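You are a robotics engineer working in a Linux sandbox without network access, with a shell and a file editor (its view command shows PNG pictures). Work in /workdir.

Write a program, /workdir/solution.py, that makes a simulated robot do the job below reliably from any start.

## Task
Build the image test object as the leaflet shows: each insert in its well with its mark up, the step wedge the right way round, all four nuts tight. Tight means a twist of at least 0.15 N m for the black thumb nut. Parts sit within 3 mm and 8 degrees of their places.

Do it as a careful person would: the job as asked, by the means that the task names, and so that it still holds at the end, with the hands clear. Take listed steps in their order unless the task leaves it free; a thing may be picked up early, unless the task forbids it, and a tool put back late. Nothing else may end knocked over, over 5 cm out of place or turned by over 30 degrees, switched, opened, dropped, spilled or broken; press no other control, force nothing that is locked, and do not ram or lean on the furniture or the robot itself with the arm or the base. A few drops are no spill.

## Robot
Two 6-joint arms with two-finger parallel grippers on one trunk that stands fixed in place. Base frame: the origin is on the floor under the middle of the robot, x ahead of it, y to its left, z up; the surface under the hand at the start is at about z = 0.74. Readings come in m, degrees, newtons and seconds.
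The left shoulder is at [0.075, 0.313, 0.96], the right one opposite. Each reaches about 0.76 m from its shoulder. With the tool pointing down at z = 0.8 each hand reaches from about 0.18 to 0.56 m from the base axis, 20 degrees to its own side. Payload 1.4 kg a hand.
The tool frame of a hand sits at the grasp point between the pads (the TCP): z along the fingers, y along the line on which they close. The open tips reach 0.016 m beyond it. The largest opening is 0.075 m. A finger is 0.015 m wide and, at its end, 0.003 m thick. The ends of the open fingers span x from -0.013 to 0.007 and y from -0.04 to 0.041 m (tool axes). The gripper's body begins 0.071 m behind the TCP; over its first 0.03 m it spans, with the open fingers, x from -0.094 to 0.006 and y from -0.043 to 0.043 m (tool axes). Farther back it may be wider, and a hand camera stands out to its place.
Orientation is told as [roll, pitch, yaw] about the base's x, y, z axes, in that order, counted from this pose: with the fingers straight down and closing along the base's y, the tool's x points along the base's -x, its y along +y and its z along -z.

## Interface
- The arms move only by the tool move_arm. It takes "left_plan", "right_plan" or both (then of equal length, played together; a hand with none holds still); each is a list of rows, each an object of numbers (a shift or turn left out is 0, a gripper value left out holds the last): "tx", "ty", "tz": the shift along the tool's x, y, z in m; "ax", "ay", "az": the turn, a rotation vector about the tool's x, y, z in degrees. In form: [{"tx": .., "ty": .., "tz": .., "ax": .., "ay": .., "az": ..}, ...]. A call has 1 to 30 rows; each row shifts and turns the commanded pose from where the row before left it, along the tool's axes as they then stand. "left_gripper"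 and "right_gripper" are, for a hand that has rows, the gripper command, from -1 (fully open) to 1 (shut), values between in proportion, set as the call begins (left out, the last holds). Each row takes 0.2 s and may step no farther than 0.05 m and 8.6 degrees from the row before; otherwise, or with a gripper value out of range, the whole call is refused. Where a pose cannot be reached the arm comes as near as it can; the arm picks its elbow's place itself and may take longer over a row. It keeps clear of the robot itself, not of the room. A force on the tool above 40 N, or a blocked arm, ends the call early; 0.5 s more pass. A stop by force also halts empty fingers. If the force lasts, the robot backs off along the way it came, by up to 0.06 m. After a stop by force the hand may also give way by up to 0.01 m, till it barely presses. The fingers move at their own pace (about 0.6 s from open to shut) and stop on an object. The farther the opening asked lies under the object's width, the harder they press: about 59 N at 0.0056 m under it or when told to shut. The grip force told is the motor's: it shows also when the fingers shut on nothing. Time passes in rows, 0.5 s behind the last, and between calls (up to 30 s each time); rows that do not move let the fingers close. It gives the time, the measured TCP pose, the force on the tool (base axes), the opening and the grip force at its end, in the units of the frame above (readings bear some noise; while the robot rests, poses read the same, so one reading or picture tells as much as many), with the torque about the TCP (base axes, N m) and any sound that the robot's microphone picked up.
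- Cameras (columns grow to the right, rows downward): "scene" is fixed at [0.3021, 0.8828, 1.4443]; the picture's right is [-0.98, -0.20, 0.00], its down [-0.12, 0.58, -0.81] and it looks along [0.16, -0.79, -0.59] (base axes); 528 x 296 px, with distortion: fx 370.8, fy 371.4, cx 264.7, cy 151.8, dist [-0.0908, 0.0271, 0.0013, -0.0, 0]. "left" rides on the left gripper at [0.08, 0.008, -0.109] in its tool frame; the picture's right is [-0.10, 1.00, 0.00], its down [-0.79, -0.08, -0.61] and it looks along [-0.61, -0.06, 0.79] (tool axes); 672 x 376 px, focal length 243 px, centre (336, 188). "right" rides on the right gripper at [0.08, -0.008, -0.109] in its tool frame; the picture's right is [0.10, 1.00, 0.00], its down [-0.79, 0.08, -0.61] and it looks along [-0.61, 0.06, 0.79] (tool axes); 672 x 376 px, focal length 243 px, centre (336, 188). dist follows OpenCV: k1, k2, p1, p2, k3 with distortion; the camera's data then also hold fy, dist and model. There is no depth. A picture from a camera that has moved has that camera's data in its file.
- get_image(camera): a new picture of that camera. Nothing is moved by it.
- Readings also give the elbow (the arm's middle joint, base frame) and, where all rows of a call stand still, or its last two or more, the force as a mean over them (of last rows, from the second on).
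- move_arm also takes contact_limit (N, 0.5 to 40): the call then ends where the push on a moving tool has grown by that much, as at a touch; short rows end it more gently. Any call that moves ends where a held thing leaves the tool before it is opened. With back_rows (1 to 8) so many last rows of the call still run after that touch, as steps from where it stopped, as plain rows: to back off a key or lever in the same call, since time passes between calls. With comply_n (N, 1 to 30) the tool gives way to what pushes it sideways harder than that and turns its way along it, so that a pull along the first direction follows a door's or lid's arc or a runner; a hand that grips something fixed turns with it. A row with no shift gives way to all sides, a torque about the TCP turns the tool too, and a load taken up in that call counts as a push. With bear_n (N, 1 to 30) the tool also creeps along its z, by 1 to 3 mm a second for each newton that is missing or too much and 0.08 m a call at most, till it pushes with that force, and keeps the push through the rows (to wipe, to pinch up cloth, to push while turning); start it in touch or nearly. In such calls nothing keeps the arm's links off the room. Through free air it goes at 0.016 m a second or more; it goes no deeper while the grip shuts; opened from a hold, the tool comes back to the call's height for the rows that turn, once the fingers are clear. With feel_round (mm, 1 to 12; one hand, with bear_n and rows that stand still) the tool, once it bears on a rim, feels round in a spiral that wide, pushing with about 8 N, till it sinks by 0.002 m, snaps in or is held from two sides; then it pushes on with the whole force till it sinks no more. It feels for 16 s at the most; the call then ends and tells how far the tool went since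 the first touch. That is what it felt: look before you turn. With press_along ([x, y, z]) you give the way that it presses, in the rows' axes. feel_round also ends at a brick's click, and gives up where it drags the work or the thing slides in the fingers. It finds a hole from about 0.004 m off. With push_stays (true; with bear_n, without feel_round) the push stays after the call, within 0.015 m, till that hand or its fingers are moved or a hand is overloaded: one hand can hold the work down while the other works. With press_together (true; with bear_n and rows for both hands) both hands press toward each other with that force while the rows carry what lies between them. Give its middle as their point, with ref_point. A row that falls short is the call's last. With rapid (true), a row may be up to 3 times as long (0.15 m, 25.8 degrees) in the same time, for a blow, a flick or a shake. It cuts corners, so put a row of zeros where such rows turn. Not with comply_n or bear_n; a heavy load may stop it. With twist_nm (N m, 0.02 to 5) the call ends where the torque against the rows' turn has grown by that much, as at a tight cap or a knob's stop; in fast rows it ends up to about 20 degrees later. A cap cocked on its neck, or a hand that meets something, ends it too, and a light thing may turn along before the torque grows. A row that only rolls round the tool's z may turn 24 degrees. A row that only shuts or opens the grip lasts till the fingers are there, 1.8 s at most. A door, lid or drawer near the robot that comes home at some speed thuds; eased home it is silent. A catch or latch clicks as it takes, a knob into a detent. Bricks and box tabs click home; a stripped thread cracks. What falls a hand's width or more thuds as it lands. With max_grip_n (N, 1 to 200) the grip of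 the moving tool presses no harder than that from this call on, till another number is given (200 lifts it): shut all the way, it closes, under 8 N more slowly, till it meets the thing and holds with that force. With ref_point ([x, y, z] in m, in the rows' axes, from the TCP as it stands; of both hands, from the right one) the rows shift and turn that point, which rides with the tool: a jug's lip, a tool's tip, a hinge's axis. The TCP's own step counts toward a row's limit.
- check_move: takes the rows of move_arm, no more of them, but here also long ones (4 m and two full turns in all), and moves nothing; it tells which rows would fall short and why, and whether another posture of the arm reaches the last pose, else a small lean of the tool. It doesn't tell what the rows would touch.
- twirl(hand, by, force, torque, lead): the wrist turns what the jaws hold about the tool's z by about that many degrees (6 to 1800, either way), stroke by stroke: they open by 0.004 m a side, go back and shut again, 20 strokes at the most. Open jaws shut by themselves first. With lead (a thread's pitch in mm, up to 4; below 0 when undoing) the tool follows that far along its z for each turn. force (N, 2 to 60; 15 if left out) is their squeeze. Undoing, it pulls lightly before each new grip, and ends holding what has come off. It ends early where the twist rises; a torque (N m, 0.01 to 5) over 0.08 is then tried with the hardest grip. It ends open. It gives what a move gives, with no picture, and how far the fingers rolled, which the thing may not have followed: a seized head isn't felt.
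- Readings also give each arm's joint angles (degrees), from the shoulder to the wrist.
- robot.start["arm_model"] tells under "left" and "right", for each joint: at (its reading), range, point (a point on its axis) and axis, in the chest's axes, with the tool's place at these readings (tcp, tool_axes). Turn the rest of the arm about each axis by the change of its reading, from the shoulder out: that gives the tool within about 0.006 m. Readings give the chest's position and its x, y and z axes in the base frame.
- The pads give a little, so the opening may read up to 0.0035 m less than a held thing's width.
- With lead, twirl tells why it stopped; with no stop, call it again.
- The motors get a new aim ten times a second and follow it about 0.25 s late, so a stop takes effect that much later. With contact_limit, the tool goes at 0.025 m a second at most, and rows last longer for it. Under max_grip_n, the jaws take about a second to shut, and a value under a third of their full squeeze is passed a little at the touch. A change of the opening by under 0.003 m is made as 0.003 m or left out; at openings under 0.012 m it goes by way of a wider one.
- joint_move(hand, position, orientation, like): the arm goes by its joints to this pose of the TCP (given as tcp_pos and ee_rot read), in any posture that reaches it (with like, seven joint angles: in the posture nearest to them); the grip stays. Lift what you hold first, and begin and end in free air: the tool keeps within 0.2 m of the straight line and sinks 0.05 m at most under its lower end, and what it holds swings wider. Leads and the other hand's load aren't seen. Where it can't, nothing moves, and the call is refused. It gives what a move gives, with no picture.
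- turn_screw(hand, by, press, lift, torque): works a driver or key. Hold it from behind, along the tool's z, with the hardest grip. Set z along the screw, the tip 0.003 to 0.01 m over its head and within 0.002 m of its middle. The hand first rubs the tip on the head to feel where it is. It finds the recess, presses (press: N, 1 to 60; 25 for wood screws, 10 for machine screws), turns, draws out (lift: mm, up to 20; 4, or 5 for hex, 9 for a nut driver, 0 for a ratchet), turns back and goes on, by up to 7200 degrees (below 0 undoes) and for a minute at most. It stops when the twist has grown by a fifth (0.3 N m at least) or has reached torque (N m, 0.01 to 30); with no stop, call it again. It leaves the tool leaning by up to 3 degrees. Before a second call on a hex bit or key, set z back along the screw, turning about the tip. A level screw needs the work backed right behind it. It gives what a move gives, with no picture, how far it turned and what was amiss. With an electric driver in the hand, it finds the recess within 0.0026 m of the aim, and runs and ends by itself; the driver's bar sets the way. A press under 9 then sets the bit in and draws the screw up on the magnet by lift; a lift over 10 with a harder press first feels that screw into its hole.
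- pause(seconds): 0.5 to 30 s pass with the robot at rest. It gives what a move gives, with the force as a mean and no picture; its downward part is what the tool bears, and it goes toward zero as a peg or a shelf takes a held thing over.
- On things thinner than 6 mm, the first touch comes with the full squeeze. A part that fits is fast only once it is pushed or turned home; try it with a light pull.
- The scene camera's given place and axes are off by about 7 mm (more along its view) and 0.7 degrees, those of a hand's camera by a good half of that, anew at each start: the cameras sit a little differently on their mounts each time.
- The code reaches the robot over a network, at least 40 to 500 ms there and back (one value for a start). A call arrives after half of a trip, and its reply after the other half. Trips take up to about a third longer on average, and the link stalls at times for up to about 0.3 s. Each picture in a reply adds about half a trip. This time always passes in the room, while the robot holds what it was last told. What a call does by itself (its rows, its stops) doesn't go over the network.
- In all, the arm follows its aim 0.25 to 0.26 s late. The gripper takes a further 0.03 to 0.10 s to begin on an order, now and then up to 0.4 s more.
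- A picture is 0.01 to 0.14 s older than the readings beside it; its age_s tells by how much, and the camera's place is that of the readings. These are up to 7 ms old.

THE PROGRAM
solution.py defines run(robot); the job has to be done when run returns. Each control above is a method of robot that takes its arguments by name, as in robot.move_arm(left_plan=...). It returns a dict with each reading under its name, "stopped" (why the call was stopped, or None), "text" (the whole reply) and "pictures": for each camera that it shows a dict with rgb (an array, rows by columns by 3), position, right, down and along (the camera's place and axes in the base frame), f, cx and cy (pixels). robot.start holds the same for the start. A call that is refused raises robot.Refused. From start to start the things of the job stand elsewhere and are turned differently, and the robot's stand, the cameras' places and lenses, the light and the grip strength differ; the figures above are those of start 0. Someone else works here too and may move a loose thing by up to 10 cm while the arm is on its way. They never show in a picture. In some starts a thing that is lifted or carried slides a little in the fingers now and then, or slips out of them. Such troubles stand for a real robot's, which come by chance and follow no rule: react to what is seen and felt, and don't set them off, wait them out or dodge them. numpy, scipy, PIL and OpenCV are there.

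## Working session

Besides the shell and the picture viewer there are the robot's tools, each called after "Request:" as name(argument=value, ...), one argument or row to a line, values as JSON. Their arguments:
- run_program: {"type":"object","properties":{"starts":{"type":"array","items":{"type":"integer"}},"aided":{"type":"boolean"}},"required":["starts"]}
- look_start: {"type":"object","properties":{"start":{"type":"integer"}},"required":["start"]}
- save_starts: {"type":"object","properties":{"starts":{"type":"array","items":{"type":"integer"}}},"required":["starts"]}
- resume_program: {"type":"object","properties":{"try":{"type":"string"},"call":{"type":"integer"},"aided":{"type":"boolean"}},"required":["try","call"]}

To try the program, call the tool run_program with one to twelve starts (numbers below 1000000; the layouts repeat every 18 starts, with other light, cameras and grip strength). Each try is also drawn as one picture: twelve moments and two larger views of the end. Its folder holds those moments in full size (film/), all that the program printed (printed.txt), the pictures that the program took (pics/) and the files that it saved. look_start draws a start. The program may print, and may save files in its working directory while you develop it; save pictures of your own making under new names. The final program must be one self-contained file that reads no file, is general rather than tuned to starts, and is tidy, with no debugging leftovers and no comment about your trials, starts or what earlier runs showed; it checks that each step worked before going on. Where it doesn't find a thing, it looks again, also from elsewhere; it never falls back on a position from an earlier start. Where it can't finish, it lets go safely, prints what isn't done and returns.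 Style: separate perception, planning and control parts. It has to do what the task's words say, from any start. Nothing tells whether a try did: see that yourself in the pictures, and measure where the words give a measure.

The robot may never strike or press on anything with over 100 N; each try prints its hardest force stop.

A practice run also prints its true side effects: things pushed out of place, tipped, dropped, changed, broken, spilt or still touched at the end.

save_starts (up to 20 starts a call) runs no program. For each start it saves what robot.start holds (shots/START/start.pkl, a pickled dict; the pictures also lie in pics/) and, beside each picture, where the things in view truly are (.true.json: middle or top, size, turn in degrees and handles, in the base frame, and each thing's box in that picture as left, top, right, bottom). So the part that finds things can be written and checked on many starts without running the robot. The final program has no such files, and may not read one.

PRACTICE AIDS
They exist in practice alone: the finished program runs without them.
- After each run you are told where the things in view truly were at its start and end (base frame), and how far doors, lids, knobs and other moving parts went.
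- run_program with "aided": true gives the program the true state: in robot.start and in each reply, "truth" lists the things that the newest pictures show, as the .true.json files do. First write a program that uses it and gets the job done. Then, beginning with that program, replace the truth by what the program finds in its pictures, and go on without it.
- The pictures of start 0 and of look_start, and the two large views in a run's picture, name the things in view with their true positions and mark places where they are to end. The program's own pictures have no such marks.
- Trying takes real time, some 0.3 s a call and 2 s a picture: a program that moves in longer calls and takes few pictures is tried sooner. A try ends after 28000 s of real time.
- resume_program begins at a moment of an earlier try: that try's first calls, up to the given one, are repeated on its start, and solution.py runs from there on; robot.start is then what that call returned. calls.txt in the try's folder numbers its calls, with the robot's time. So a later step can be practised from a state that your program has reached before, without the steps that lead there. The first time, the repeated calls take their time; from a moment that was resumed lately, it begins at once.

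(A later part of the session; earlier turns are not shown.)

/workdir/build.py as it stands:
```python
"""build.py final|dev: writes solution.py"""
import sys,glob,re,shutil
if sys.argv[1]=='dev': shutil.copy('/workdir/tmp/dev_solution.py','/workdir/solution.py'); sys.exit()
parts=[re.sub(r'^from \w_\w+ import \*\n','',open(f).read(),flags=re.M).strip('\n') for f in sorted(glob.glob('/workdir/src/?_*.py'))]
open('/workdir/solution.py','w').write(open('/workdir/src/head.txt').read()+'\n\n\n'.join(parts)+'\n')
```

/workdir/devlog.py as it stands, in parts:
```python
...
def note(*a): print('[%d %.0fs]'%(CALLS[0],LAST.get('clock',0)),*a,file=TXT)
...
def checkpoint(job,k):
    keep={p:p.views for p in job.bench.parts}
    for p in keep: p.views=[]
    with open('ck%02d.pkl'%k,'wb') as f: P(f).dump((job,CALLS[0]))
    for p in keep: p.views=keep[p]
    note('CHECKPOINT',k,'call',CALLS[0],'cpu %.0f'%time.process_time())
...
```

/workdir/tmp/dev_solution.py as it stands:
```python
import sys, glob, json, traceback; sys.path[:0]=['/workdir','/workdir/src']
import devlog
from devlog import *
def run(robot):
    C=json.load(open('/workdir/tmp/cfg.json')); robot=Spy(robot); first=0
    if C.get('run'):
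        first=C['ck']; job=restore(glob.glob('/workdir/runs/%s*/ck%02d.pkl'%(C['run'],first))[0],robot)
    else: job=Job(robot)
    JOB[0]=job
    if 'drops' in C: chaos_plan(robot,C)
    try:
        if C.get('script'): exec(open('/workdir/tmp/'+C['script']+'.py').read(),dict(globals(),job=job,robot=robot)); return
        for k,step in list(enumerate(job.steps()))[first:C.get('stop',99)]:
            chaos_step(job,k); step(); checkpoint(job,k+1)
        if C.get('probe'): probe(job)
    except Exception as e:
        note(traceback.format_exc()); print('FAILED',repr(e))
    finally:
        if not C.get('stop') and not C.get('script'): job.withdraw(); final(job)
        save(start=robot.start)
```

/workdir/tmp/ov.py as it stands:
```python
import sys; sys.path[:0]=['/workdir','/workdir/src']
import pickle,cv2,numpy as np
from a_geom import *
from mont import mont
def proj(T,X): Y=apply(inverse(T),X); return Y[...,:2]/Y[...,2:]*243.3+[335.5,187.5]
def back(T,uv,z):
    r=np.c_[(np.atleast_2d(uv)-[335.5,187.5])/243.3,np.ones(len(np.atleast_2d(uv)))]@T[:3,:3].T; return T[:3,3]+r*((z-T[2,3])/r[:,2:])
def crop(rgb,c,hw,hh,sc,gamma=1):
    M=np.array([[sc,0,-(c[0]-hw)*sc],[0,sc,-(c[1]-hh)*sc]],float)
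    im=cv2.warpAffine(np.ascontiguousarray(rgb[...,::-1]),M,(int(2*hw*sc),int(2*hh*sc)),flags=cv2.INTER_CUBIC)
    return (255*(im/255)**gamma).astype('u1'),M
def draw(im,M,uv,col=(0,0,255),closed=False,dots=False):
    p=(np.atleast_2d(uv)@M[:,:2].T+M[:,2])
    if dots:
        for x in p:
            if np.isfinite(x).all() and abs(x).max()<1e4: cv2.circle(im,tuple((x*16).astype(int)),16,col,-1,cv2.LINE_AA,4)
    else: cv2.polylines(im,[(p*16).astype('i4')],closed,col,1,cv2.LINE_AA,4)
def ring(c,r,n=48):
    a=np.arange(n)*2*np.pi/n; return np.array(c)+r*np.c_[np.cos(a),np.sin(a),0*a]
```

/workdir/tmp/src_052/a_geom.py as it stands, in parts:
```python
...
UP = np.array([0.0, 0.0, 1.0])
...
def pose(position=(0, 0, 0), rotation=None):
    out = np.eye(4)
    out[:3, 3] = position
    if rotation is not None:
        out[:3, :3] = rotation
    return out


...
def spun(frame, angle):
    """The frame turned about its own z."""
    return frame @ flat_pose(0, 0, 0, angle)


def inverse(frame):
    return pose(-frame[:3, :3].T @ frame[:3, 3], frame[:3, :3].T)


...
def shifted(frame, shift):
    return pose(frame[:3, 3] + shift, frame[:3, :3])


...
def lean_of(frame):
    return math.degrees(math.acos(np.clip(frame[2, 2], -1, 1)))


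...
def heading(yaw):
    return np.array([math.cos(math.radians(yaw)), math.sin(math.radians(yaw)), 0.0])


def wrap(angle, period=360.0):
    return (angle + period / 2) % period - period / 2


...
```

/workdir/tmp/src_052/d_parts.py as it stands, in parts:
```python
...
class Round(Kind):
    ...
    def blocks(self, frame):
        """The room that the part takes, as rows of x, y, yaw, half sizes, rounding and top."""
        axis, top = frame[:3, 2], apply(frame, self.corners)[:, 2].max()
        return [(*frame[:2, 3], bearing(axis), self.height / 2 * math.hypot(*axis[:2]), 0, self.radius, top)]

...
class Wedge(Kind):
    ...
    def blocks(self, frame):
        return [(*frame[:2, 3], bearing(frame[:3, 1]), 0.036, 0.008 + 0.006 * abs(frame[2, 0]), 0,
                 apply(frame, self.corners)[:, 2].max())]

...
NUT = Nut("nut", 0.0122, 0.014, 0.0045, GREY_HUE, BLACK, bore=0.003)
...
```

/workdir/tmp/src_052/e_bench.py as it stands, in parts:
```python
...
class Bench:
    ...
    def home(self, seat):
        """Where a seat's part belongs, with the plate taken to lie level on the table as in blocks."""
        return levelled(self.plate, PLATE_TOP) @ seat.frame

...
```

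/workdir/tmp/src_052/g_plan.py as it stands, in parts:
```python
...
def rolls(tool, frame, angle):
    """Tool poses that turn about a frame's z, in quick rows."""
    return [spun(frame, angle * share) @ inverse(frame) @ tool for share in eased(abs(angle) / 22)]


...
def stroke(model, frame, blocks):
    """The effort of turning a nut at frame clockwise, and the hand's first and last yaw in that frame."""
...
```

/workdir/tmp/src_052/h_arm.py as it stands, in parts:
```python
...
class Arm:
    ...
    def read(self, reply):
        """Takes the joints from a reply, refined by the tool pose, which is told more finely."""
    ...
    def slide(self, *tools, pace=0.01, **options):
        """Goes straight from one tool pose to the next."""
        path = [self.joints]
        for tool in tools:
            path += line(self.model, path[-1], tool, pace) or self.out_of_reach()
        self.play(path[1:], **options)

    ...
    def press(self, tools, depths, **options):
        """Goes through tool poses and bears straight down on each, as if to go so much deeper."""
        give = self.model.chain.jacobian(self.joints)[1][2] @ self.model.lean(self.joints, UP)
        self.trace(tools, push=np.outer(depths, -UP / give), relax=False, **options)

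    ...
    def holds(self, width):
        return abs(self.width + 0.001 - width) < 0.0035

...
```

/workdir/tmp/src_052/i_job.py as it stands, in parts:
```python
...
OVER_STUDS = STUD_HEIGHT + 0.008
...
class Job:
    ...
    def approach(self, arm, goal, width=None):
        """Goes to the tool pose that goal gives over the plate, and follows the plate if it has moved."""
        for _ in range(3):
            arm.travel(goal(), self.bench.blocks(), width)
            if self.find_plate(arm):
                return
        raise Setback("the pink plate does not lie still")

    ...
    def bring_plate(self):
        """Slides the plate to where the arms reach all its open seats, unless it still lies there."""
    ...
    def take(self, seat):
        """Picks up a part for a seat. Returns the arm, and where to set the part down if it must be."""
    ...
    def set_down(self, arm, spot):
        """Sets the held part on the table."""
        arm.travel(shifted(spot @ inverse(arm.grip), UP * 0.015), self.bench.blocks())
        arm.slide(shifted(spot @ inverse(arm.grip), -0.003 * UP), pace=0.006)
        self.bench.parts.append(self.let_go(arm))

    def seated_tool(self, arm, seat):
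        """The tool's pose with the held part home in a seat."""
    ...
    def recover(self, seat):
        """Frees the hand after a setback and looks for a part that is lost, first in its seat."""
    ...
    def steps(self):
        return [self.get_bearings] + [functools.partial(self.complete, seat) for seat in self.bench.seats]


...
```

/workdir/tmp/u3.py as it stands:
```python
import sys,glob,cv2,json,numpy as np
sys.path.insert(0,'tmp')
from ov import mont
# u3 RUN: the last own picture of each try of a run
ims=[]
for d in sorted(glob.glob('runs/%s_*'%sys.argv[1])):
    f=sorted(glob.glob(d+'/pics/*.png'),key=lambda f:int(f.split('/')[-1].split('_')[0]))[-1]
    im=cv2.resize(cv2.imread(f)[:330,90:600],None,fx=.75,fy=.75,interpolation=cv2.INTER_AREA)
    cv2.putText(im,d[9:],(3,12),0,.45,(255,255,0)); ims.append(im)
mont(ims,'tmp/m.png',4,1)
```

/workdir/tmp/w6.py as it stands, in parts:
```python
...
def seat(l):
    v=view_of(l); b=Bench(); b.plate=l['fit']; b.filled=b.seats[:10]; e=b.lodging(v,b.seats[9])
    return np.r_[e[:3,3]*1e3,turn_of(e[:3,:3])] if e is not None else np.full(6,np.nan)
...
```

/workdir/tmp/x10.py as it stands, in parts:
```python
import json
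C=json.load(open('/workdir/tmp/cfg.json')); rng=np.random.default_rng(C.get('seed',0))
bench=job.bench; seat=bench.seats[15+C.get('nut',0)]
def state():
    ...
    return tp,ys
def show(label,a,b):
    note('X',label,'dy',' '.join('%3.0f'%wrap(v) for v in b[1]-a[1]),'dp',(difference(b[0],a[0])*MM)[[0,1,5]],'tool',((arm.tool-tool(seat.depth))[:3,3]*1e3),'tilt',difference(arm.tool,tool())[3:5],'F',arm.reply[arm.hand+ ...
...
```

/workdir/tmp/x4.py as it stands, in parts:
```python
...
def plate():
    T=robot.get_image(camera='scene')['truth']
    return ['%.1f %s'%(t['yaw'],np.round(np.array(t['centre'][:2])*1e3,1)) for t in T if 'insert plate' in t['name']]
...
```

```bash
cd /workdir && python3 tmp/u3.py 054; rm -f dev.txt
python3 - <<'EOF'
s=open('/workdir/tmp/x10.py').read()
head=s[:s.index("def show")]
body='''
def dy(a,b):
    d=np.array([abs(wrap(v)) for v in b[1]-a[1]]); return '%d/%d'%(np.nanmax(d),np.nansum(d))
arm,_=job.take(seat)
tool0=job.seated_tool(arm,seat)
tool=lambda rise=0.: rolls(tool0(rise),bench.plate@seat.frame,-45)[-1]
high=max(OVER_STUDS-seat.frame[2,3]+NUT.height/2,seat.depth+0.009)
where=lambda:(inverse(tool(seat.depth))@arm.tool)[:3,3]*1e3*(1,1,-1)
for n in range(C['n']):
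  ang,off=rng.uniform(0,360),rng.uniform(*C['off'])
  for force in C['forces']:
    try:
        job.approach(arm,lambda:tool(high))
        d=off/1000*heading(ang); T=lambda r:tool(r)@pose(d)
        arm.slide(T(seat.depth+0.007),T(seat.depth+0.004),free=True,max_grip_n=force,width=0.0)
        s0=state()
        arm.press([T(seat.depth+rise/1000) for rise in (2.5,1,-0.5,-1.5,-2,-2,-2,-2)],np.array([0,0,0,1,4,7,10,11])/1000)
        s1=state(); w1=where(); g=arm.reply[arm.hand+'_gripper_force']
        frame=bench.plate@seat.frame
        down=T(arm.tool[2,3]-tool()[2,3])
        arm.press(rolls(down,frame,-120),0.011,rapid=True)
        before=arm.tool; arm.slide(shifted(before,0.012*UP),pace=0.006,max_grip_n=30,width=0.0)
        threaded=arm.tool[2,3]-before[2,3]<0.0043+0.001*arm.load
        s2=state()
        note('X F%d(%.0f)'%(force,g),'d',d[:2]*1e3,'at',w1,'press',dy(s0,s1),'roll',dy(s1,s2),'T' if threaded else '-')
        if threaded:
            arm.slide(before); arm.press(rolls(before,frame,160),0.0,rapid=True)
            before=arm.tool; arm.slide(shifted(before,0.012*UP),pace=0.006)
            if arm.tool[2,3]-before[2,3]<0.0043+0.001*arm.load: note('X stuck'); raise KeyError
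    except Setback as e:
        note('X',e); 
        if not arm.holds(NUT.width): raise
'''
open('/workdir/tmp/x11.py','w').write(head+body)
EOF
python3 build.py dev
echo '{"run":"047_start14125","ck":16,"script":"x11","n":10,"off":[1,2.5],"forces":[30,8],"seed":1}' > tmp/cfg.json
```

```text
(no output)
```

View /workdir/tmp/m.png

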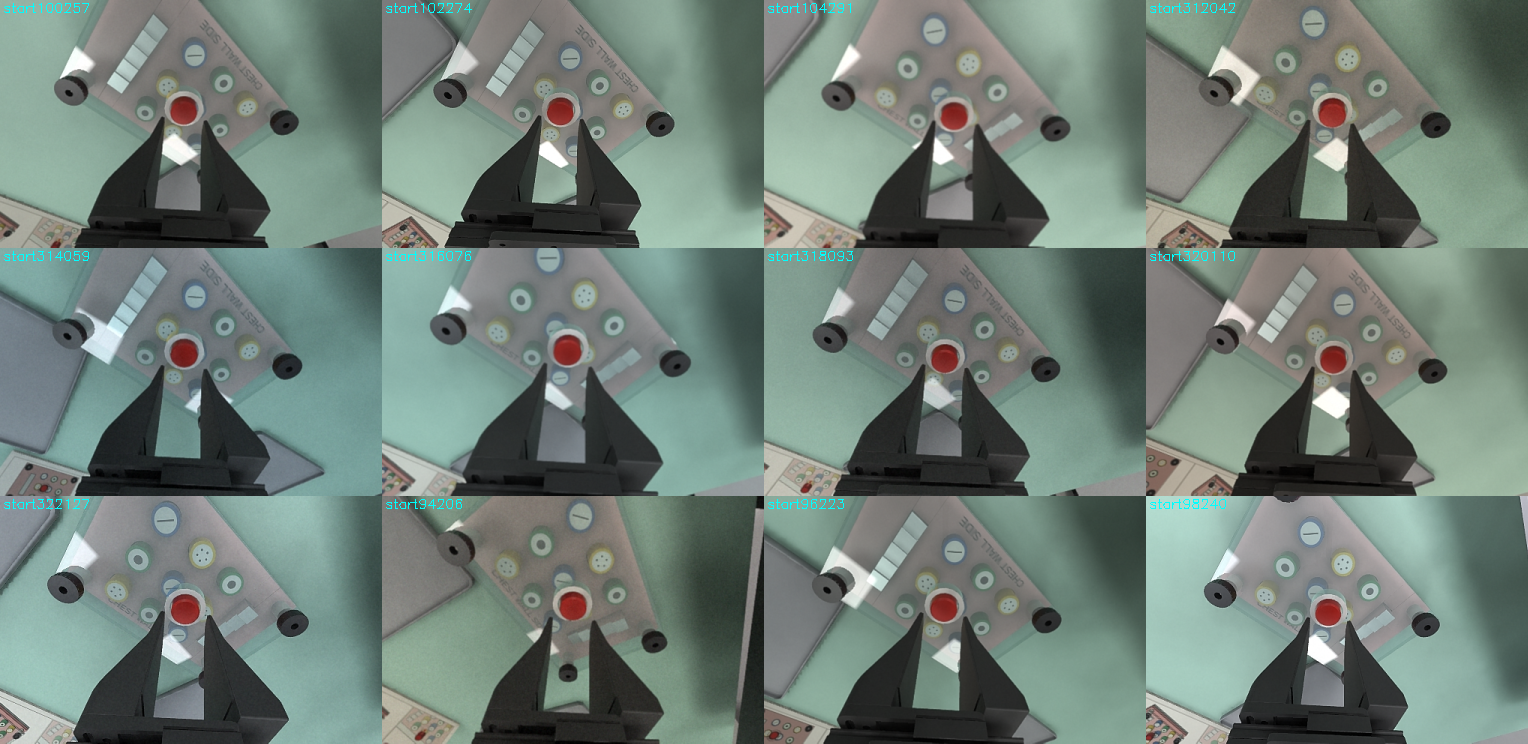

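Request:
resume_program(
  try="047_start14125",
  call=284,
  aided=true,
)

```text
start 14125: the program ran to its end; ended at 962 s after 240 calls; force stops 0; side effects: ip nut is still touched; picture: runs/055_start14125/film.png
truly, at the start (base frame, m): pink insert plate middle [0.485, 0.04, 0.766], turned -101.0 degrees; blue fibre insert middle [0.542, 0.288, 0.758], turned -92.0 degrees; yellow speck insert middle [0.648, 0.351, 0.758], turned -92.0 degrees; green mass insert middle [0.592, 0.221, 0.758], turned -92.0 degrees; green mass insert middle [0.646, 0.285, 0.758], turned -92.0 degrees; blue fibre insert middle [0.596, 0.353, 0.758], turned -92.0 degrees; yellow speck insert middle [0.54, 0.222, 0.758], turned -92.0 degrees; yellow speck insert middle [0.594, 0.287, 0.758], turned -92.0 degrees; green mass insert middle [0.544, 0.354, 0.758], turned -92.0 degrees; blue fibre insert middle [0.644, 0.219, 0.758], turned -92.0 degrees; step wedge middle [0.437, 0.255, 0.758], turned -2.0 degrees; clear cover plate middle [0.545, -0.176, 0.753], turned 0.0 degrees; red contrast plug middle [0.357, -0.199, 0.751], turned -97.0 degrees; white spacer middle [0.492, 0.356, 0.753], turned -92.0 degrees; white spacer middle [0.49, 0.29, 0.753], turned -92.0 degrees; white spacer middle [0.488, 0.224, 0.753], turned -92.0 degrees
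truly, at the end (base frame, m): pink insert plate middle [0.315, -0.029, 0.766], turned -85.0 degrees; blue fibre insert middle [0.348, 0.028, 0.764], turned -90.0 degrees; yellow speck insert middle [0.272, 0.021, 0.764], turned -141.0 degrees; green mass insert middle [0.355, -0.047, 0.764], turned -163.0 degrees; green mass insert middle [0.275, -0.017, 0.764], turned -172.0 degrees; blue fibre insert middle [0.279, -0.054, 0.764], turned 97.0 degrees; yellow speck insert middle [0.352, -0.01, 0.764], turned -16.0 degrees; yellow speck insert middle [0.317, -0.051, 0.764], turned -164.0 degrees; green mass insert middle [0.31, 0.025, 0.764], turned -121.0 degrees; blue fibre insert middle [0.314, -0.013, 0.764], turned -76.0 degrees; step wedge middle [0.32, -0.088, 0.764], turned -84.0 degrees; clear cover plate middle [0.315, -0.029, 0.788], turned -84.0 degrees; red contrast plug middle [0.357, -0.199, 0.751], turned -97.0 degrees; white spacer middle [0.254, 0.052, 0.77], turned -117.0 degrees; white spacer middle [0.361, 0.062, 0.77], turned -110.0 degrees; black thumb nut middle [0.649, -0.284, 0.751], turned -90.0 degrees
```

```bash
cd /workdir; cat > xs <<'EOF'
#!/bin/sh
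grep -hE " X |STOPPED|SOUND" /workdir/runs/$1*/dev.txt | grep -v "torque grew" | sed 's/  */ /g; s/\[ /[/g; s/ \]/]/g; s/^[^]]*\] //' | cut -c1-${2:-130}
EOF
chmod +x xs; ./xs 055
```

```text
X F30(28) d [-2.4 -0.2] at [-1.1 0.7 1.] press 0/0 roll 1/1 T
X F8(9) d [-2.4 -0.2] at [-4. -1.2 0.2] press 0/0 roll 1/6 T
X F30(26) d [1.5 1.9] at [-0.3 0.9 -0.3] press 0/0 roll 0/0 -
X F8(9) d [1.5 1.9] at [0.4 1.5 -0.6] press 5/21 roll 1/5 T
X F30(27) d [-0.6 1.5] at [-1. 1.3 0.7] press 0/0 roll 0/0 -
X F8(8) d [-0.6 1.5] at [-0.7 2.3 0.1] press 0/0 roll 0/0 -
X F30(26) d [0.8 -1.4] at [-1. -3.3 -0.1] press 0/0 roll 0/0 -
X F8(6) d [0.8 -1.4] at [0.1 -0.6 -1.8] press 2/10 roll 1/4 T
X F30(26) d [-1. -0.3] at [-2.5 0.1 1.5] press 0/0 roll 1/1 T
X F8(7) d [-1. -0.3] at [-3.6 0.4 0.9] press 0/0 roll 0/0 T
X F30(27) d [0. -1.8] at [0.9 -2.5 -0.3] press 0/0 roll 1/5 T
X F8(8) d [0. -1.8] at [-1.3 -3. -0.8] press 0/0 roll 1/2 T
X F30(26) d [-1. 1.9] at [-2.1 1.4 0.5] press 0/0 roll 0/0 -
X F8(8) d [-1. 1.9] at [-2.1 1. 0.2] press 0/0 roll 0/0 -
X F30(26) d [-0.6 1.6] at [-2.5 2.4 -0.] press 0/0 roll 0/0 -
X F8(8) d [-0.6 1.6] at [-1.6 1.2 -0.1] press 0/0 roll 0/0 -
X F30(26) d [1.1 1.2] at [-2.2 1.9 -0.] press 0/0 roll 1/1 T
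X F8(8) d [1.1 1.2] at [-1.8 1.4 -0.7] press 0/0 roll 0/0 T
X F30(26) d [0.4 1.3] at [-1.4 -0.5 -1.] press 1/4 roll 1/6 T
X F8(8) d [0.4 1.3] at [-1.2 1.7 -1.5] press 1/2 roll 1/2 T
```

```bash
cd /workdir && for f in u1 u2 u4; do echo "# $f"; cut -c1-200 tmp/$f.py; done; head -3 runs/052_start92189/calls.txt | cut -c1-300; sed -n '300,312p' runs/052_start92189/calls.txt | cut -c1-200; ls runs/052_start92189/pics | sed -n '1,8p'; grep -n "def track_plate" -A22 src/e_bench.py; grep -n "def lodging" -A26 src/e_bench.py
```

```text
# u1
import sys,glob,cv2,json,numpy as np
sys.path.insert(0,'tmp')
from ov import mont
# u1 RUN cols scale a b [step]: the try's own pictures number a..b
fs=sorted(glob.glob('runs/%s*/pics/*.png'%sys.argv[1])); sc=float(sys.argv[3]); a,b=int(sys.argv[4]),int(sys.argv[5]); ims=[]
fs=[f for f in fs if a<=int(f.split('/')[-1].split('_')[0])<=b][::int(sys.argv[6]) if len(sys.argv)>6 else 1]
for f in fs:
    im=cv2.resize(cv2.imread(f),None,fx=sc,fy=sc,interpolation=cv2.INTER_AREA); j=json.load(open(f[:-3]+'json'))
    cv2.putText(im,f.split('/')[-1][:5]+' %.2f %.2f %.2f'%tuple(j['position']),(3,12),0,.4,(255,255,0)); ims.append(im)
mont(ims,'tmp/m.png',int(sys.argv[2]),1)
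# u2
import sys,glob,cv2,json,numpy as np
sys.path.insert(0,'tmp')
from ov import mont
# u2 RUN cols scale halfwidth n...: middle of the try's own pictures
sc=float(sys.argv[3]); hw=int(sys.argv[4]); ims=[]
for n in sys.argv[5:]:
    f=glob.glob('runs/%s*/pics/%03d_*.png'%(sys.argv[1],int(n)))[0]
    im=cv2.resize(cv2.imread(f)[:min(376,2*hw),max(0,346-hw):346+hw],None,fx=sc,fy=sc,interpolation=cv2.INTER_AREA); j=json.load(open(f[:-3]+'json'))
    cv2.putText(im,f.split('/')[-1][:5]+' %.2f %.2f %.2f'%tuple(j['position']),(3,12),0,.4,(255,255,0)); ims.append(im)
mont(ims,'tmp/m.png',int(sys.argv[2]),1)
# u4
import sys,glob,cv2,json,numpy as np
sys.path.insert(0,'tmp')
from ov import mont
# u4 RUN cols scale n,n,n: own pictures of an unaided try
ims=[]
for n in sys.argv[4].split(','):
    f=glob.glob('runs/%s/pics/%03d_*.png'%(sys.argv[1],int(n)))[0]; s=float(sys.argv[3])
    im=cv2.resize(cv2.imread(f)[:330,90:600],None,fx=s,fy=s,interpolation=cv2.INTER_AREA)
    cv2.putText(im,n,(3,12),0,.45,(255,255,0)); ims.append(im)
mont(ims,'tmp/m.png',int(sys.argv[2]),1)
1 0.8 s joint_move
2 1.6 s joint_move
3 3.9 s move_arm
300 604.7 s move_arm
301 607.4 s move_arm
302 609.2 s move_arm
303 611.7 s move_arm
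304 614.4 s move_arm
305 616.0 s move_arm
306 618.4 s move_arm
307 621.1 s move_arm
308 622.7 s move_arm
309 625.2 s move_arm
310 627.8 s move_arm
311 629.6 s move_arm
312 632.1 s move_arm
000_left.json
000_left.png
000_right.json
000_right.png
000_scene.json
000_scene.png
006_right.json
006_right.png
141:    def track_plate(self, view, distance=0.12):
142-        """Finds the plate in a view, near where it lay if it is still there; returns the fit or None."""
143-        fit, spread = None, [0.006] * 3 + [1.0] * 3
144-        if self.plate is not None:
145-            fit = fit_plate(view, self.filled, [levelled(self.plate, PLATE_TOP)], spread, 50)
146-        if fit is None or fit.quality < 0.7:
147-            if self.filled:
148-                guesses = guesses_by_edges(view, self.filled, self.plate, distance)
149-            else:
150-                guesses = guesses_by_colour(view, WORK_CENTRE if self.plate is None else self.plate[:3, 3], distance)
151-                spread = [0.02] * 3 + [5] * 3
152-            fits = filter(None, [fit, fit_plate(view, self.filled, guesses, spread, 90)])
153-            fit = max(fits, key=lambda fit: fit.support, default=None)
154-        if fit:
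155-            self.plate = fit.pose
156-        return fit
157-
158-    def home(self, seat):
159-        """Where a seat's part belongs, with the plate taken to lie level on the table as in blocks."""
160-        return levelled(self.plate, PLATE_TOP) @ seat.frame
161-
162-    def on_plate(self, frame):
163-        return (np.abs(apply(inverse(self.plate), frame[:3, 3])[:2]) < PLATE_HALF).all()
232:    def lodging(self, view, seat):
233-        """The pose of its part from that of a seat; None if no such part shows there."""
234-        frame, kind = self.plate @ seat.frame, seat.kind
235-        solids = [apply(self.plate @ other.frame, other.kind.corners) for other in self.filled
236-                  if other.frame[2, 3] > seat.frame[2, 3] - 0.008 and other.kind is not COVER
237-                  and apart(self.plate @ other.frame, view.camera) < apart(frame, view.camera) - 0.01]
238-        if kind is SPACER:
239-            solids.append(apply(frame, box((-0.003, 0.003), (-0.003, 0.003), (0.009, 0.022))))
240-        best = best_sighting(view.without(solids, 1), kind, [frame @ way for way in kind.lodgings(seat.depth)],
241-                             [0.0005, 0.0005, 0.004, 0.5, 0.5, 1], above=seat.sunk - kind.height / 2)
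242-        found = inverse(frame) @ best.pose
243-        return found if best.quality > 0.45 and best.colour > 0.5 and found[2, 3] > -0.0035 - kind.neck else None
244-
245-    def open_seats(self):
246-        return [seat for seat in self.seats if seat not in self.filled]
247-
248-    def missing(self, kind):
249-        return sum(seat.kind is kind for seat in self.open_seats())
250-
251-    def loose_parts(self):
252-        return [part for kind in KINDS for part in self.likeliest(kind)]
253-
254-    def likeliest(self, kind):
255-        """The remembered parts of a kind, no more than there can be."""
256-        parts = [part for part in self.parts if part.kind is kind and part.evidence > 0.3]
257-        return sorted(parts, key=lambda part: -part.evidence)[:self.missing(kind)]
```

```bash
cd /workdir && python3 - <<'EOF'
s=open('/workdir/tmp/x10.py').read()
head=s[:s.index("def show")].replace("default_rng(C.get('seed',0))","default_rng(int(robot.start['pictures']['scene']['rgb'].sum()))")
body='''
def dy(a,b):
    d=np.array([abs(wrap(v)) for v in b[1]-a[1]]); return '%d %d'%(np.nanmax(d),np.nansum(d))
if not C.get('run'):
    for k,step in list(enumerate(job.steps()))[:16]: step()
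    checkpoint(job,16)
job.bring_plate()
for _ in range(6):
    try:
        arm,spot=job.take(seat)
        if spot is None: break
        job.set_down(arm,spot)
    except Setback as e: job.recover(seat)
tool0=job.seated_tool(arm,seat)
tool=lambda rise=0.: rolls(tool0(rise),bench.plate@seat.frame,-30)[-1]
high=max(OVER_STUDS-seat.frame[2,3]+NUT.height/2,seat.depth+0.009)
where=lambda:'%.1f %.1f %.1f'%tuple((arm.tool-tool(seat.depth))[:3,3]*1e3)
RISES=(2.5,1,-0.5,-1.5,-2,-2,-2,-2); DEPTHS=np.array([0,0,0,1,4,7,10,11])/1000
for n in range(C['n']):
  for var in rng.permutation(list(C['vars'])):
    try:
        job.approach(arm,lambda:tool(high))
        _,first,last=stroke(arm.model,bench.home(seat),bench.blocks()); A=max(last-first+30,-170)
        d=np.r_[rng.normal(0,.0005,2),0]; T=lambda r:shifted(tool(r),d); frame=shifted(bench.plate@seat.frame,d)
        R=lambda t,a:spun(frame,a)@inverse(frame)@t
        arm.slide(T(seat.depth+0.007),T(seat.depth+0.004),free=True)
        s0=state(); a0=0
        if var=='A': arm.press([T(seat.depth+r/1000) for r in RISES],DEPTHS)
        if var=='B': a0=-48; arm.press([R(T(seat.depth+r/1000),-6*(k+1)) for k,r in enumerate(RISES)],DEPTHS)
        if var=='C': arm.press([T(seat.depth+r/1000) for r in (3,2,1.2,.5,0,-.5)],np.zeros(6))
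        s1=state(); w1=where()
        down=R(T(arm.tool[2,3]-tool()[2,3]),a0); rs=rolls(down,frame,A-a0)
        arm.press(rs,np.interp(np.arange(len(rs)),[0,4],[.003,.012]) if var=='C' else 0.011,rapid=True); w2=where()
        before=arm.tool; arm.slide(shifted(before,0.012*UP),pace=0.006)
        threaded=arm.tool[2,3]-before[2,3]<0.0043+0.001*arm.load
        s2=state()
        note('X',var,n,w1,w2,dy(s0,s1),dy(s1,s2),int(threaded),arm.hand[0],'%.1f'%(180-lean_of(arm.tool)))
        if threaded:
            arm.slide(before); arm.press(rolls(before,frame,30-A),0.0,rapid=True)
            before=arm.tool; arm.slide(shifted(before,0.012*UP),pace=0.006)
            if arm.tool[2,3]-before[2,3]<0.0043+0.001*arm.load: note('Y stuck'); raise KeyError
    except Setback as e:
        note('Y',e)
        if not arm.holds(NUT.width): raise
'''
open('/workdir/tmp/x12.py','w').write(head+body)
EOF
python3 build.py dev
echo '{"script":"x12","n":5,"vars":"ABC"}' > tmp/cfg.json; python3 -c "import ast;ast.parse(open('/workdir/tmp/x12.py').read())"
```

```text
(no output)
```

Request:
run_program(
  starts=[70002,72019,76053,82104,90172,92189,318093,320110],
  aided=true,
)

```text
start 70002: the program ran to its end; ended at 939 s after 462 calls; force stops 0; side effects: ip nut is still touched; picture: runs/056_start70002/film.png
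truly, at the start (base frame, m): pink insert plate middle [0.534, 0.039, 0.766], turned 111.0 degrees; blue fibre insert middle [0.545, 0.29, 0.758], turned -90.0 degrees; yellow speck insert middle [0.649, 0.356, 0.758], turned -90.0 degrees; green mass insert middle [0.597, 0.224, 0.758], turned -90.0 degrees; green mass insert middle [0.649, 0.29, 0.758], turned -90.0 degrees; blue fibre insert middle [0.597, 0.356, 0.758], turned -90.0 degrees; yellow speck insert middle [0.545, 0.224, 0.758], turned -90.0 degrees; yellow speck insert middle [0.597, 0.29, 0.758], turned -90.0 degrees; green mass insert middle [0.545, 0.356, 0.758], turned -90.0 degrees; blue fibre insert middle [0.649, 0.224, 0.758], turned -90.0 degrees; step wedge middle [0.441, 0.254, 0.758], turned 0.0 degrees; clear cover plate middle [0.545, -0.176, 0.753], turned 0.0 degrees; red contrast plug middle [0.282, -0.231, 0.751], turned 0.0 degrees; white spacer middle [0.493, 0.356, 0.753], turned -90.0 degrees; white spacer middle [0.493, 0.29, 0.753], turned -90.0 degrees; white spacer middle [0.493, 0.224, 0.753], turned -90.0 degrees
truly, at the end (base frame, m): pink insert plate middle [0.355, -0.008, 0.766], turned 102.0 degrees; blue fibre insert middle [0.328, -0.069, 0.764], turned 89.0 degrees; yellow speck insert middle [0.403, -0.053, 0.764], turned -116.0 degrees; green mass insert middle [0.313, 0.006, 0.764], turned -158.0 degrees; green mass insert middle [0.395, -0.016, 0.764], turned -156.0 degrees; blue fibre insert middle [0.388, 0.021, 0.764], turned -78.0 degrees; yellow speck insert middle [0.321, -0.032, 0.764], turned -114.0 degrees; yellow speck insert middle [0.35, 0.013, 0.764], turned 171.0 degrees; green mass insert middle [0.366, -0.061, 0.764], turned -114.0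 degrees; blue fibre insert middle [0.357, -0.024, 0.764], turned -84.0 degrees; step wedge middle [0.343, 0.049, 0.764], turned 102.0 degrees; clear cover plate middle [0.355, -0.009, 0.788], turned 102.0 degrees; red contrast plug middle [0.282, -0.231, 0.751], turned 0.0 degrees; white spacer middle [0.391, 0.087, 0.77], turned -140.0 degrees; white spacer middle [0.285, 0.065, 0.77], turned -139.0 degrees; white spacer middle [0.425, -0.081, 0.77], turned -120.0 degrees

start 72019: the program ran to its end; ended at 1063 s after 500 calls; force stops 0; side effects: ip nut is still touched; picture: runs/056_start72019/film.png
truly, at the start (base frame, m): pink insert plate middle [0.485, 0.086, 0.766], turned -144.0 degrees; blue fibre insert middle [0.545, 0.34, 0.758], turned -90.0 degrees; yellow speck insert middle [0.649, 0.406, 0.758], turned -90.0 degrees; green mass insert middle [0.597, 0.274, 0.758], turned -90.0 degrees; green mass insert middle [0.649, 0.34, 0.758], turned -90.0 degrees; blue fibre insert middle [0.597, 0.406, 0.758], turned -90.0 degrees; yellow speck insert middle [0.545, 0.274, 0.758], turned -90.0 degrees; yellow speck insert middle [0.597, 0.34, 0.758], turned -90.0 degrees; green mass insert middle [0.545, 0.406, 0.758], turned -90.0 degrees; blue fibre insert middle [0.649, 0.274, 0.758], turned -90.0 degrees; step wedge middle [0.441, 0.304, 0.758], turned 0.0 degrees; clear cover plate middle [0.54, -0.125, 0.753], turned -2.0 degrees; red contrast plug middle [0.243, -0.199, 0.751], turned -148.0 degrees; white spacer middle [0.493, 0.406, 0.753], turned -90.0 degrees; white spacer middle [0.493, 0.34, 0.753], turned -90.0 degrees; white spacer middle [0.493, 0.274, 0.753], turned -90.0 degrees
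truly, at the end (base frame, m): pink insert plate middle [0.328, -0.001, 0.766], turned -94.0 degrees; blue fibre insert middle [0.369, 0.05, 0.764], turned -98.0 degrees; yellow speck insert middle [0.293, 0.056, 0.764], turned -159.0 degrees; green mass insert middle [0.364, -0.025, 0.764], turned 105.0 degrees; green mass insert middle [0.29, 0.018, 0.764], turned 173.0 degrees; blue fibre insert middle [0.288, -0.02, 0.764], turned 77.0 degrees; yellow speck insert middle [0.366, 0.012, 0.764], turned -89.0 degrees; yellow speck insert middle [0.326, -0.023, 0.764], turned -18.0 degrees; green mass insert middle [0.331, 0.052, 0.764], turned -59.0 degrees; blue fibre insert middle [0.328, 0.015, 0.764], turned -93.0 degrees; step wedge middle [0.323, -0.06, 0.764], turned -94.0 degrees; clear cover plate middle [0.327, 0.0, 0.788], turned 86.0 degrees; red contrast plug middle [0.243, -0.199, 0.751], turned -148.0 degrees; white spacer middle [0.268, -0.083, 0.77], turned -159.0 degrees; white spacer middle [0.375, -0.09, 0.77], turned 119.0 degrees; white spacer middle [0.28, 0.089, 0.77], turned -135.0 degrees

start 76053: the program ran to its end; ended at 877 s after 462 calls; force stops 0; side effects: ip nut is still touched; picture: runs/056_start76053/film.png
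truly, at the start (base frame, m): pink insert plate middle [0.456, -0.005, 0.766], turned 179.0 degrees; blue fibre insert middle [0.545, 0.29, 0.758], turned -90.0 degrees; yellow speck insert middle [0.649, 0.356, 0.758], turned -90.0 degrees; green mass insert middle [0.597, 0.224, 0.758], turned -90.0 degrees; green mass insert middle [0.649, 0.29, 0.758], turned -90.0 degrees; blue fibre insert middle [0.597, 0.356, 0.758], turned -90.0 degrees; yellow speck insert middle [0.545, 0.224, 0.758], turned -90.0 degrees; yellow speck insert middle [0.597, 0.29, 0.758], turned -90.0 degrees; green mass insert middle [0.545, 0.356, 0.758], turned -90.0 degrees; blue fibre insert middle [0.649, 0.224, 0.758], turned -90.0 degrees; step wedge middle [0.441, 0.254, 0.758], turned 0.0 degrees; clear cover plate middle [0.545, -0.176, 0.753], turned 0.0 degrees; red contrast plug middle [0.253, -0.242, 0.751], turned 144.0 degrees; white spacer middle [0.493, 0.356, 0.753], turned -90.0 degrees; white spacer middle [0.493, 0.29, 0.753], turned -90.0 degrees; white spacer middle [0.493, 0.224, 0.753], turned -90.0 degrees
truly, at the end (base frame, m): pink insert plate middle [0.337, -0.002, 0.766], turned 99.0 degrees; blue fibre insert middle [0.309, -0.06, 0.764], turned 97.0 degrees; yellow speck insert middle [0.384, -0.049, 0.764], turned -119.0 degrees; green mass insert middle [0.296, 0.014, 0.764], turned -170.0 degrees; green mass insert middle [0.378, -0.012, 0.764], turned 170.0 degrees; blue fibre insert middle [0.371, 0.026, 0.764], turned -72.0 degrees; yellow speck insert middle [0.303, -0.023, 0.764], turned -111.0 degrees; yellow speck insert middle [0.334, 0.02, 0.764], turned 167.0 degrees; green mass insert middle [0.346, -0.055, 0.764], turned -121.0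 degrees; blue fibre insert middle [0.34, -0.018, 0.764], turned -82.0 degrees; step wedge middle [0.328, 0.057, 0.764], turned 99.0 degrees; clear cover plate middle [0.337, -0.002, 0.788], turned -81.0 degrees; red contrast plug middle [0.253, -0.242, 0.751], turned 144.0 degrees; white spacer middle [0.377, 0.092, 0.77], turned -141.0 degrees; white spacer middle [0.271, 0.075, 0.77], turned 180.0 degrees; white spacer middle [0.404, -0.078, 0.77], turned -134.0 degrees

start 82104: the program ran to its end; ended at 825 s after 433 calls; force stops 0; side effects: ip nut is still touched; picture: runs/056_start82104/film.png
truly, at the start (base frame, m): pink insert plate middle [0.504, 0.044, 0.766], turned -93.0 degrees; blue fibre insert middle [0.551, 0.277, 0.758], turned -91.0 degrees; yellow speck insert middle [0.656, 0.34, 0.758], turned -91.0 degrees; green mass insert middle [0.601, 0.21, 0.758], turned -91.0 degrees; green mass insert middle [0.655, 0.274, 0.758], turned -91.0 degrees; blue fibre insert middle [0.604, 0.342, 0.758], turned -91.0 degrees; yellow speck insert middle [0.549, 0.211, 0.758], turned -91.0 degrees; yellow speck insert middle [0.603, 0.276, 0.758], turned -91.0 degrees; green mass insert middle [0.552, 0.343, 0.758], turned -91.0 degrees; blue fibre insert middle [0.653, 0.208, 0.758], turned -91.0 degrees; step wedge middle [0.446, 0.243, 0.758], turned -1.0 degrees; clear cover plate middle [0.561, -0.168, 0.753], turned -1.0 degrees; red contrast plug middle [0.33, -0.184, 0.751], turned 27.0 degrees; white spacer middle [0.501, 0.344, 0.753], turned -91.0 degrees; white spacer middle [0.499, 0.278, 0.753], turned -91.0 degrees; white spacer middle [0.497, 0.212, 0.753], turned -91.0 degrees
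truly, at the end (base frame, m): pink insert plate middle [0.33, -0.03, 0.766], turned -91.0 degrees; yellow speck insert middle [0.292, 0.024, 0.764], turned -163.0 degrees; green mass insert middle [0.367, -0.053, 0.764], turned -42.0 degrees; green mass insert middle [0.293, -0.014, 0.764], turned -165.0 degrees; blue fibre insert middle [0.291, -0.051, 0.764], turned 88.0 degrees; yellow speck insert middle [0.368, -0.014, 0.764], turned -91.0 degrees; yellow speck insert middle [0.329, -0.053, 0.764], turned -162.0 degrees; green mass insert middle [0.331, 0.024, 0.764], turned -108.0 degrees; blue fibre insert middle [0.33, -0.014, 0.764], turned -82.0 degrees; step wedge middle [0.329, -0.089, 0.764], turned -91.0 degrees; clear cover plate middle [0.33, -0.03, 0.788], turned 89.0 degrees; red contrast plug middle [0.33, -0.184, 0.751], turned 27.0 degrees; white spacer middle [0.275, -0.115, 0.77], turned 177.0 degrees; white spacer middle [0.382, -0.117, 0.77], turned -147.0 degrees; white spacer middle [0.278, 0.057, 0.77], turned -127.0 degrees; white spacer middle [0.386, 0.055, 0.77], turned -127.0 degrees

start 90172: the program ran to its end; ended at 916 s after 473 calls; force stops 0; side effects: ip nut is still touched; picture: runs/056_start90172/film.png
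truly, at the start (base frame, m): pink insert plate middle [0.45, -0.059, 0.766], turned 86.0 degrees; blue fibre insert middle [0.545, 0.19, 0.758], turned -90.0 degrees; yellow speck insert middle [0.649, 0.256, 0.758], turned -90.0 degrees; green mass insert middle [0.597, 0.124, 0.758], turned -90.0 degrees; green mass insert middle [0.649, 0.19, 0.758], turned -90.0 degrees; blue fibre insert middle [0.597, 0.256, 0.758], turned -90.0 degrees; yellow speck insert middle [0.545, 0.124, 0.758], turned -90.0 degrees; yellow speck insert middle [0.597, 0.19, 0.758], turned -90.0 degrees; green mass insert middle [0.545, 0.256, 0.758], turned -90.0 degrees; blue fibre insert middle [0.649, 0.124, 0.758], turned -90.0 degrees; step wedge middle [0.441, 0.154, 0.758], turned 0.0 degrees; clear cover plate middle [0.55, -0.277, 0.753], turned 3.0 degrees; red contrast plug middle [0.323, -0.352, 0.751], turned -147.0 degrees; white spacer middle [0.493, 0.256, 0.753], turned -90.0 degrees; white spacer middle [0.493, 0.19, 0.753], turned -90.0 degrees; white spacer middle [0.493, 0.124, 0.753], turned -90.0 degrees
truly, at the end (base frame, m): pink insert plate middle [0.317, -0.012, 0.766], turned 92.0 degrees; blue fibre insert middle [0.28, -0.067, 0.764], turned 91.0 degrees; yellow speck insert middle [0.357, -0.065, 0.764], turned -99.0 degrees; green mass insert middle [0.279, 0.009, 0.764], turned -166.0 degrees; green mass insert middle [0.355, -0.027, 0.764], turned -174.0 degrees; blue fibre insert middle [0.355, 0.011, 0.764], turned -80.0 degrees; yellow speck insert middle [0.279, -0.028, 0.764], turned -61.0 degrees; yellow speck insert middle [0.317, 0.01, 0.764], turned -126.0 degrees; green mass insert middle [0.318, -0.066, 0.764], turned -103.0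 degrees; blue fibre insert middle [0.318, -0.028, 0.764], turned -92.0 degrees; step wedge middle [0.315, 0.047, 0.764], turned 91.0 degrees; clear cover plate middle [0.317, -0.012, 0.788], turned -88.0 degrees; red contrast plug middle [0.323, -0.352, 0.751], turned -147.0 degrees; white spacer middle [0.369, 0.076, 0.77], turned -121.0 degrees; white spacer middle [0.26, 0.073, 0.77], turned -144.0 degrees; white spacer middle [0.373, -0.096, 0.77], turned -140.0 degrees

start 92189: the program ran to its end; ended at 874 s after 476 calls; force stops 0; side effects: ip nut is still touched; picture: runs/056_start92189/film.png
truly, at the start (base frame, m): pink insert plate middle [0.472, 0.034, 0.766], turned -105.0 degrees; blue fibre insert middle [0.545, 0.29, 0.758], turned -90.0 degrees; yellow speck insert middle [0.649, 0.356, 0.758], turned -90.0 degrees; green mass insert middle [0.597, 0.224, 0.758], turned -90.0 degrees; green mass insert middle [0.649, 0.29, 0.758], turned -90.0 degrees; blue fibre insert middle [0.597, 0.356, 0.758], turned -90.0 degrees; yellow speck insert middle [0.545, 0.224, 0.758], turned -90.0 degrees; yellow speck insert middle [0.597, 0.29, 0.758], turned -90.0 degrees; green mass insert middle [0.545, 0.356, 0.758], turned -90.0 degrees; blue fibre insert middle [0.649, 0.224, 0.758], turned -90.0 degrees; step wedge middle [0.441, 0.254, 0.758], turned 0.0 degrees; clear cover plate middle [0.545, -0.176, 0.753], turned 0.0 degrees; red contrast plug middle [0.345, -0.203, 0.751], turned 143.0 degrees; white spacer middle [0.493, 0.356, 0.753], turned -90.0 degrees; white spacer middle [0.493, 0.29, 0.753], turned -90.0 degrees; white spacer middle [0.493, 0.224, 0.753], turned -90.0 degrees
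truly, at the end (base frame, m): pink insert plate middle [0.326, -0.006, 0.766], turned -81.0 degrees; blue fibre insert middle [0.354, 0.053, 0.764], turned -72.0 degrees; yellow speck insert middle [0.279, 0.042, 0.764], turned -149.0 degrees; green mass insert middle [0.367, -0.022, 0.764], turned -133.0 degrees; green mass insert middle [0.286, 0.004, 0.764], turned -179.0 degrees; blue fibre insert middle [0.292, -0.033, 0.764], turned 97.0 degrees; yellow speck insert middle [0.36, 0.016, 0.764], turned 134.0 degrees; yellow speck insert middle [0.329, -0.027, 0.764], turned -158.0 degrees; green mass insert middle [0.317, 0.048, 0.764], turned 112.0 degrees; blue fibre insert middle [0.323, 0.01, 0.764], turned -79.0 degrees; step wedge middle [0.336, -0.064, 0.764], turned -81.0 degrees; clear cover plate middle [0.326, -0.006, 0.788], turned 99.0 degrees; red contrast plug middle [0.345, -0.203, 0.751], turned 143.0 degrees; white spacer middle [0.286, -0.1, 0.77], turned -151.0 degrees; white spacer middle [0.393, -0.082, 0.77], turned -168.0 degrees; white spacer middle [0.258, 0.07, 0.77], turned 179.0 degrees

start 318093: the program ran to its end; ended at 728 s after 410 calls; force stops 0; side effects: none; picture: runs/056_start318093/film.png
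truly, at the start (base frame, m): pink insert plate middle [0.494, -0.076, 0.766], turned -93.0 degrees; blue fibre insert middle [0.545, 0.19, 0.758], turned -90.0 degrees; yellow speck insert middle [0.649, 0.256, 0.758], turned -90.0 degrees; green mass insert middle [0.597, 0.124, 0.758], turned -90.0 degrees; green mass insert middle [0.649, 0.19, 0.758], turned -90.0 degrees; blue fibre insert middle [0.597, 0.256, 0.758], turned -90.0 degrees; yellow speck insert middle [0.545, 0.124, 0.758], turned -90.0 degrees; yellow speck insert middle [0.597, 0.19, 0.758], turned -90.0 degrees; green mass insert middle [0.545, 0.256, 0.758], turned -90.0 degrees; blue fibre insert middle [0.649, 0.124, 0.758], turned -90.0 degrees; step wedge middle [0.441, 0.154, 0.758], turned 0.0 degrees; clear cover plate middle [0.545, -0.281, 0.753], turned -3.0 degrees; red contrast plug middle [0.307, -0.36, 0.751], turned -179.0 degrees; white spacer middle [0.493, 0.256, 0.753], turned -90.0 degrees; white spacer middle [0.493, 0.19, 0.753], turned -90.0 degrees; white spacer middle [0.493, 0.124, 0.753], turned -90.0 degrees
truly, at the end (base frame, m): pink insert plate middle [0.324, -0.007, 0.766], turned -79.0 degrees; blue fibre insert middle [0.351, 0.054, 0.764], turned -75.0 degrees; yellow speck insert middle [0.277, 0.04, 0.764], turned -158.0 degrees; green mass insert middle [0.365, -0.022, 0.764], turned -113.0 degrees; green mass insert middle [0.284, 0.003, 0.764], turned -136.0 degrees; blue fibre insert middle [0.291, -0.035, 0.764], turned 93.0 degrees; yellow speck insert middle [0.359, 0.016, 0.764], turned -158.0 degrees; yellow speck insert middle [0.329, -0.028, 0.764], turned -163.0 degrees; green mass insert middle [0.314, 0.047, 0.764], turned 134.0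 degrees; step wedge middle [0.335, -0.065, 0.764], turned -79.0 degrees; clear cover plate middle [0.324, -0.006, 0.788], turned -79.0 degrees; red contrast plug middle [0.307, -0.36, 0.751], turned -179.0 degrees; white spacer middle [0.287, -0.101, 0.77], turned -158.0 degrees; white spacer middle [0.393, -0.082, 0.77], turned -129.0 degrees; white spacer middle [0.255, 0.068, 0.77], turned -131.0 degrees; white spacer middle [0.361, 0.088, 0.77], turned -111.0 degrees
FAILED Setback('stopped in row 8 (right hand): the held thing left the tool')

start 320110: the program ran to its end; ended at 1004 s after 484 calls; force stops 0; side effects: ip nut is still touched; picture: runs/056_start320110/film.png
truly, at the start (base frame, m): pink insert plate middle [0.508, 0.04, 0.766], turned -106.0 degrees; blue fibre insert middle [0.549, 0.284, 0.758], turned -89.0 degrees; yellow speck insert middle [0.652, 0.351, 0.758], turned -89.0 degrees; green mass insert middle [0.602, 0.218, 0.758], turned -89.0 degrees; green mass insert middle [0.653, 0.285, 0.758], turned -89.0 degrees; blue fibre insert middle [0.6, 0.35, 0.758], turned -89.0 degrees; yellow speck insert middle [0.55, 0.218, 0.758], turned -89.0 degrees; yellow speck insert middle [0.601, 0.284, 0.758], turned -89.0 degrees; green mass insert middle [0.548, 0.35, 0.758], turned -89.0 degrees; blue fibre insert middle [0.654, 0.219, 0.758], turned -89.0 degrees; step wedge middle [0.445, 0.246, 0.758], turned 1.0 degrees; clear cover plate middle [0.545, -0.176, 0.753], turned 0.0 degrees; red contrast plug middle [0.33, -0.315, 0.751], turned 53.0 degrees; white spacer middle [0.496, 0.349, 0.753], turned -89.0 degrees; white spacer middle [0.497, 0.283, 0.753], turned -89.0 degrees; white spacer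 middle [0.498, 0.217, 0.753], turned -89.0 degrees
truly, at the end (base frame, m): pink insert plate middle [0.346, -0.005, 0.766], turned -71.0 degrees; blue fibre insert middle [0.364, 0.058, 0.764], turned -60.0 degrees; yellow speck insert middle [0.292, 0.034, 0.764], turned -164.0 degrees; green mass insert middle [0.389, -0.013, 0.764], turned -150.0 degrees; green mass insert middle [0.304, -0.001, 0.764], turned -135.0 degrees; blue fibre insert middle [0.317, -0.038, 0.764], turned 113.0 degrees; yellow speck insert middle [0.377, 0.022, 0.764], turned 8.0 degrees; yellow speck insert middle [0.352, -0.026, 0.764], turned -148.0 degrees; green mass insert middle [0.328, 0.046, 0.764], turned -177.0 degrees; blue fibre insert middle [0.341, 0.01, 0.764], turned -62.0 degrees; step wedge middle [0.365, -0.061, 0.764], turned -71.0 degrees; clear cover plate middle [0.345, -0.005, 0.788], turned 108.0 degrees; red contrast plug middle [0.33, -0.315, 0.751], turned 53.0 degrees; white spacer middle [0.322, -0.103, 0.77], turned 121.0 degrees; white spacer middle [0.267, 0.06, 0.77], turned -133.0 degrees; white spacer middle [0.37, 0.094, 0.77], turned -99.0 degrees
```

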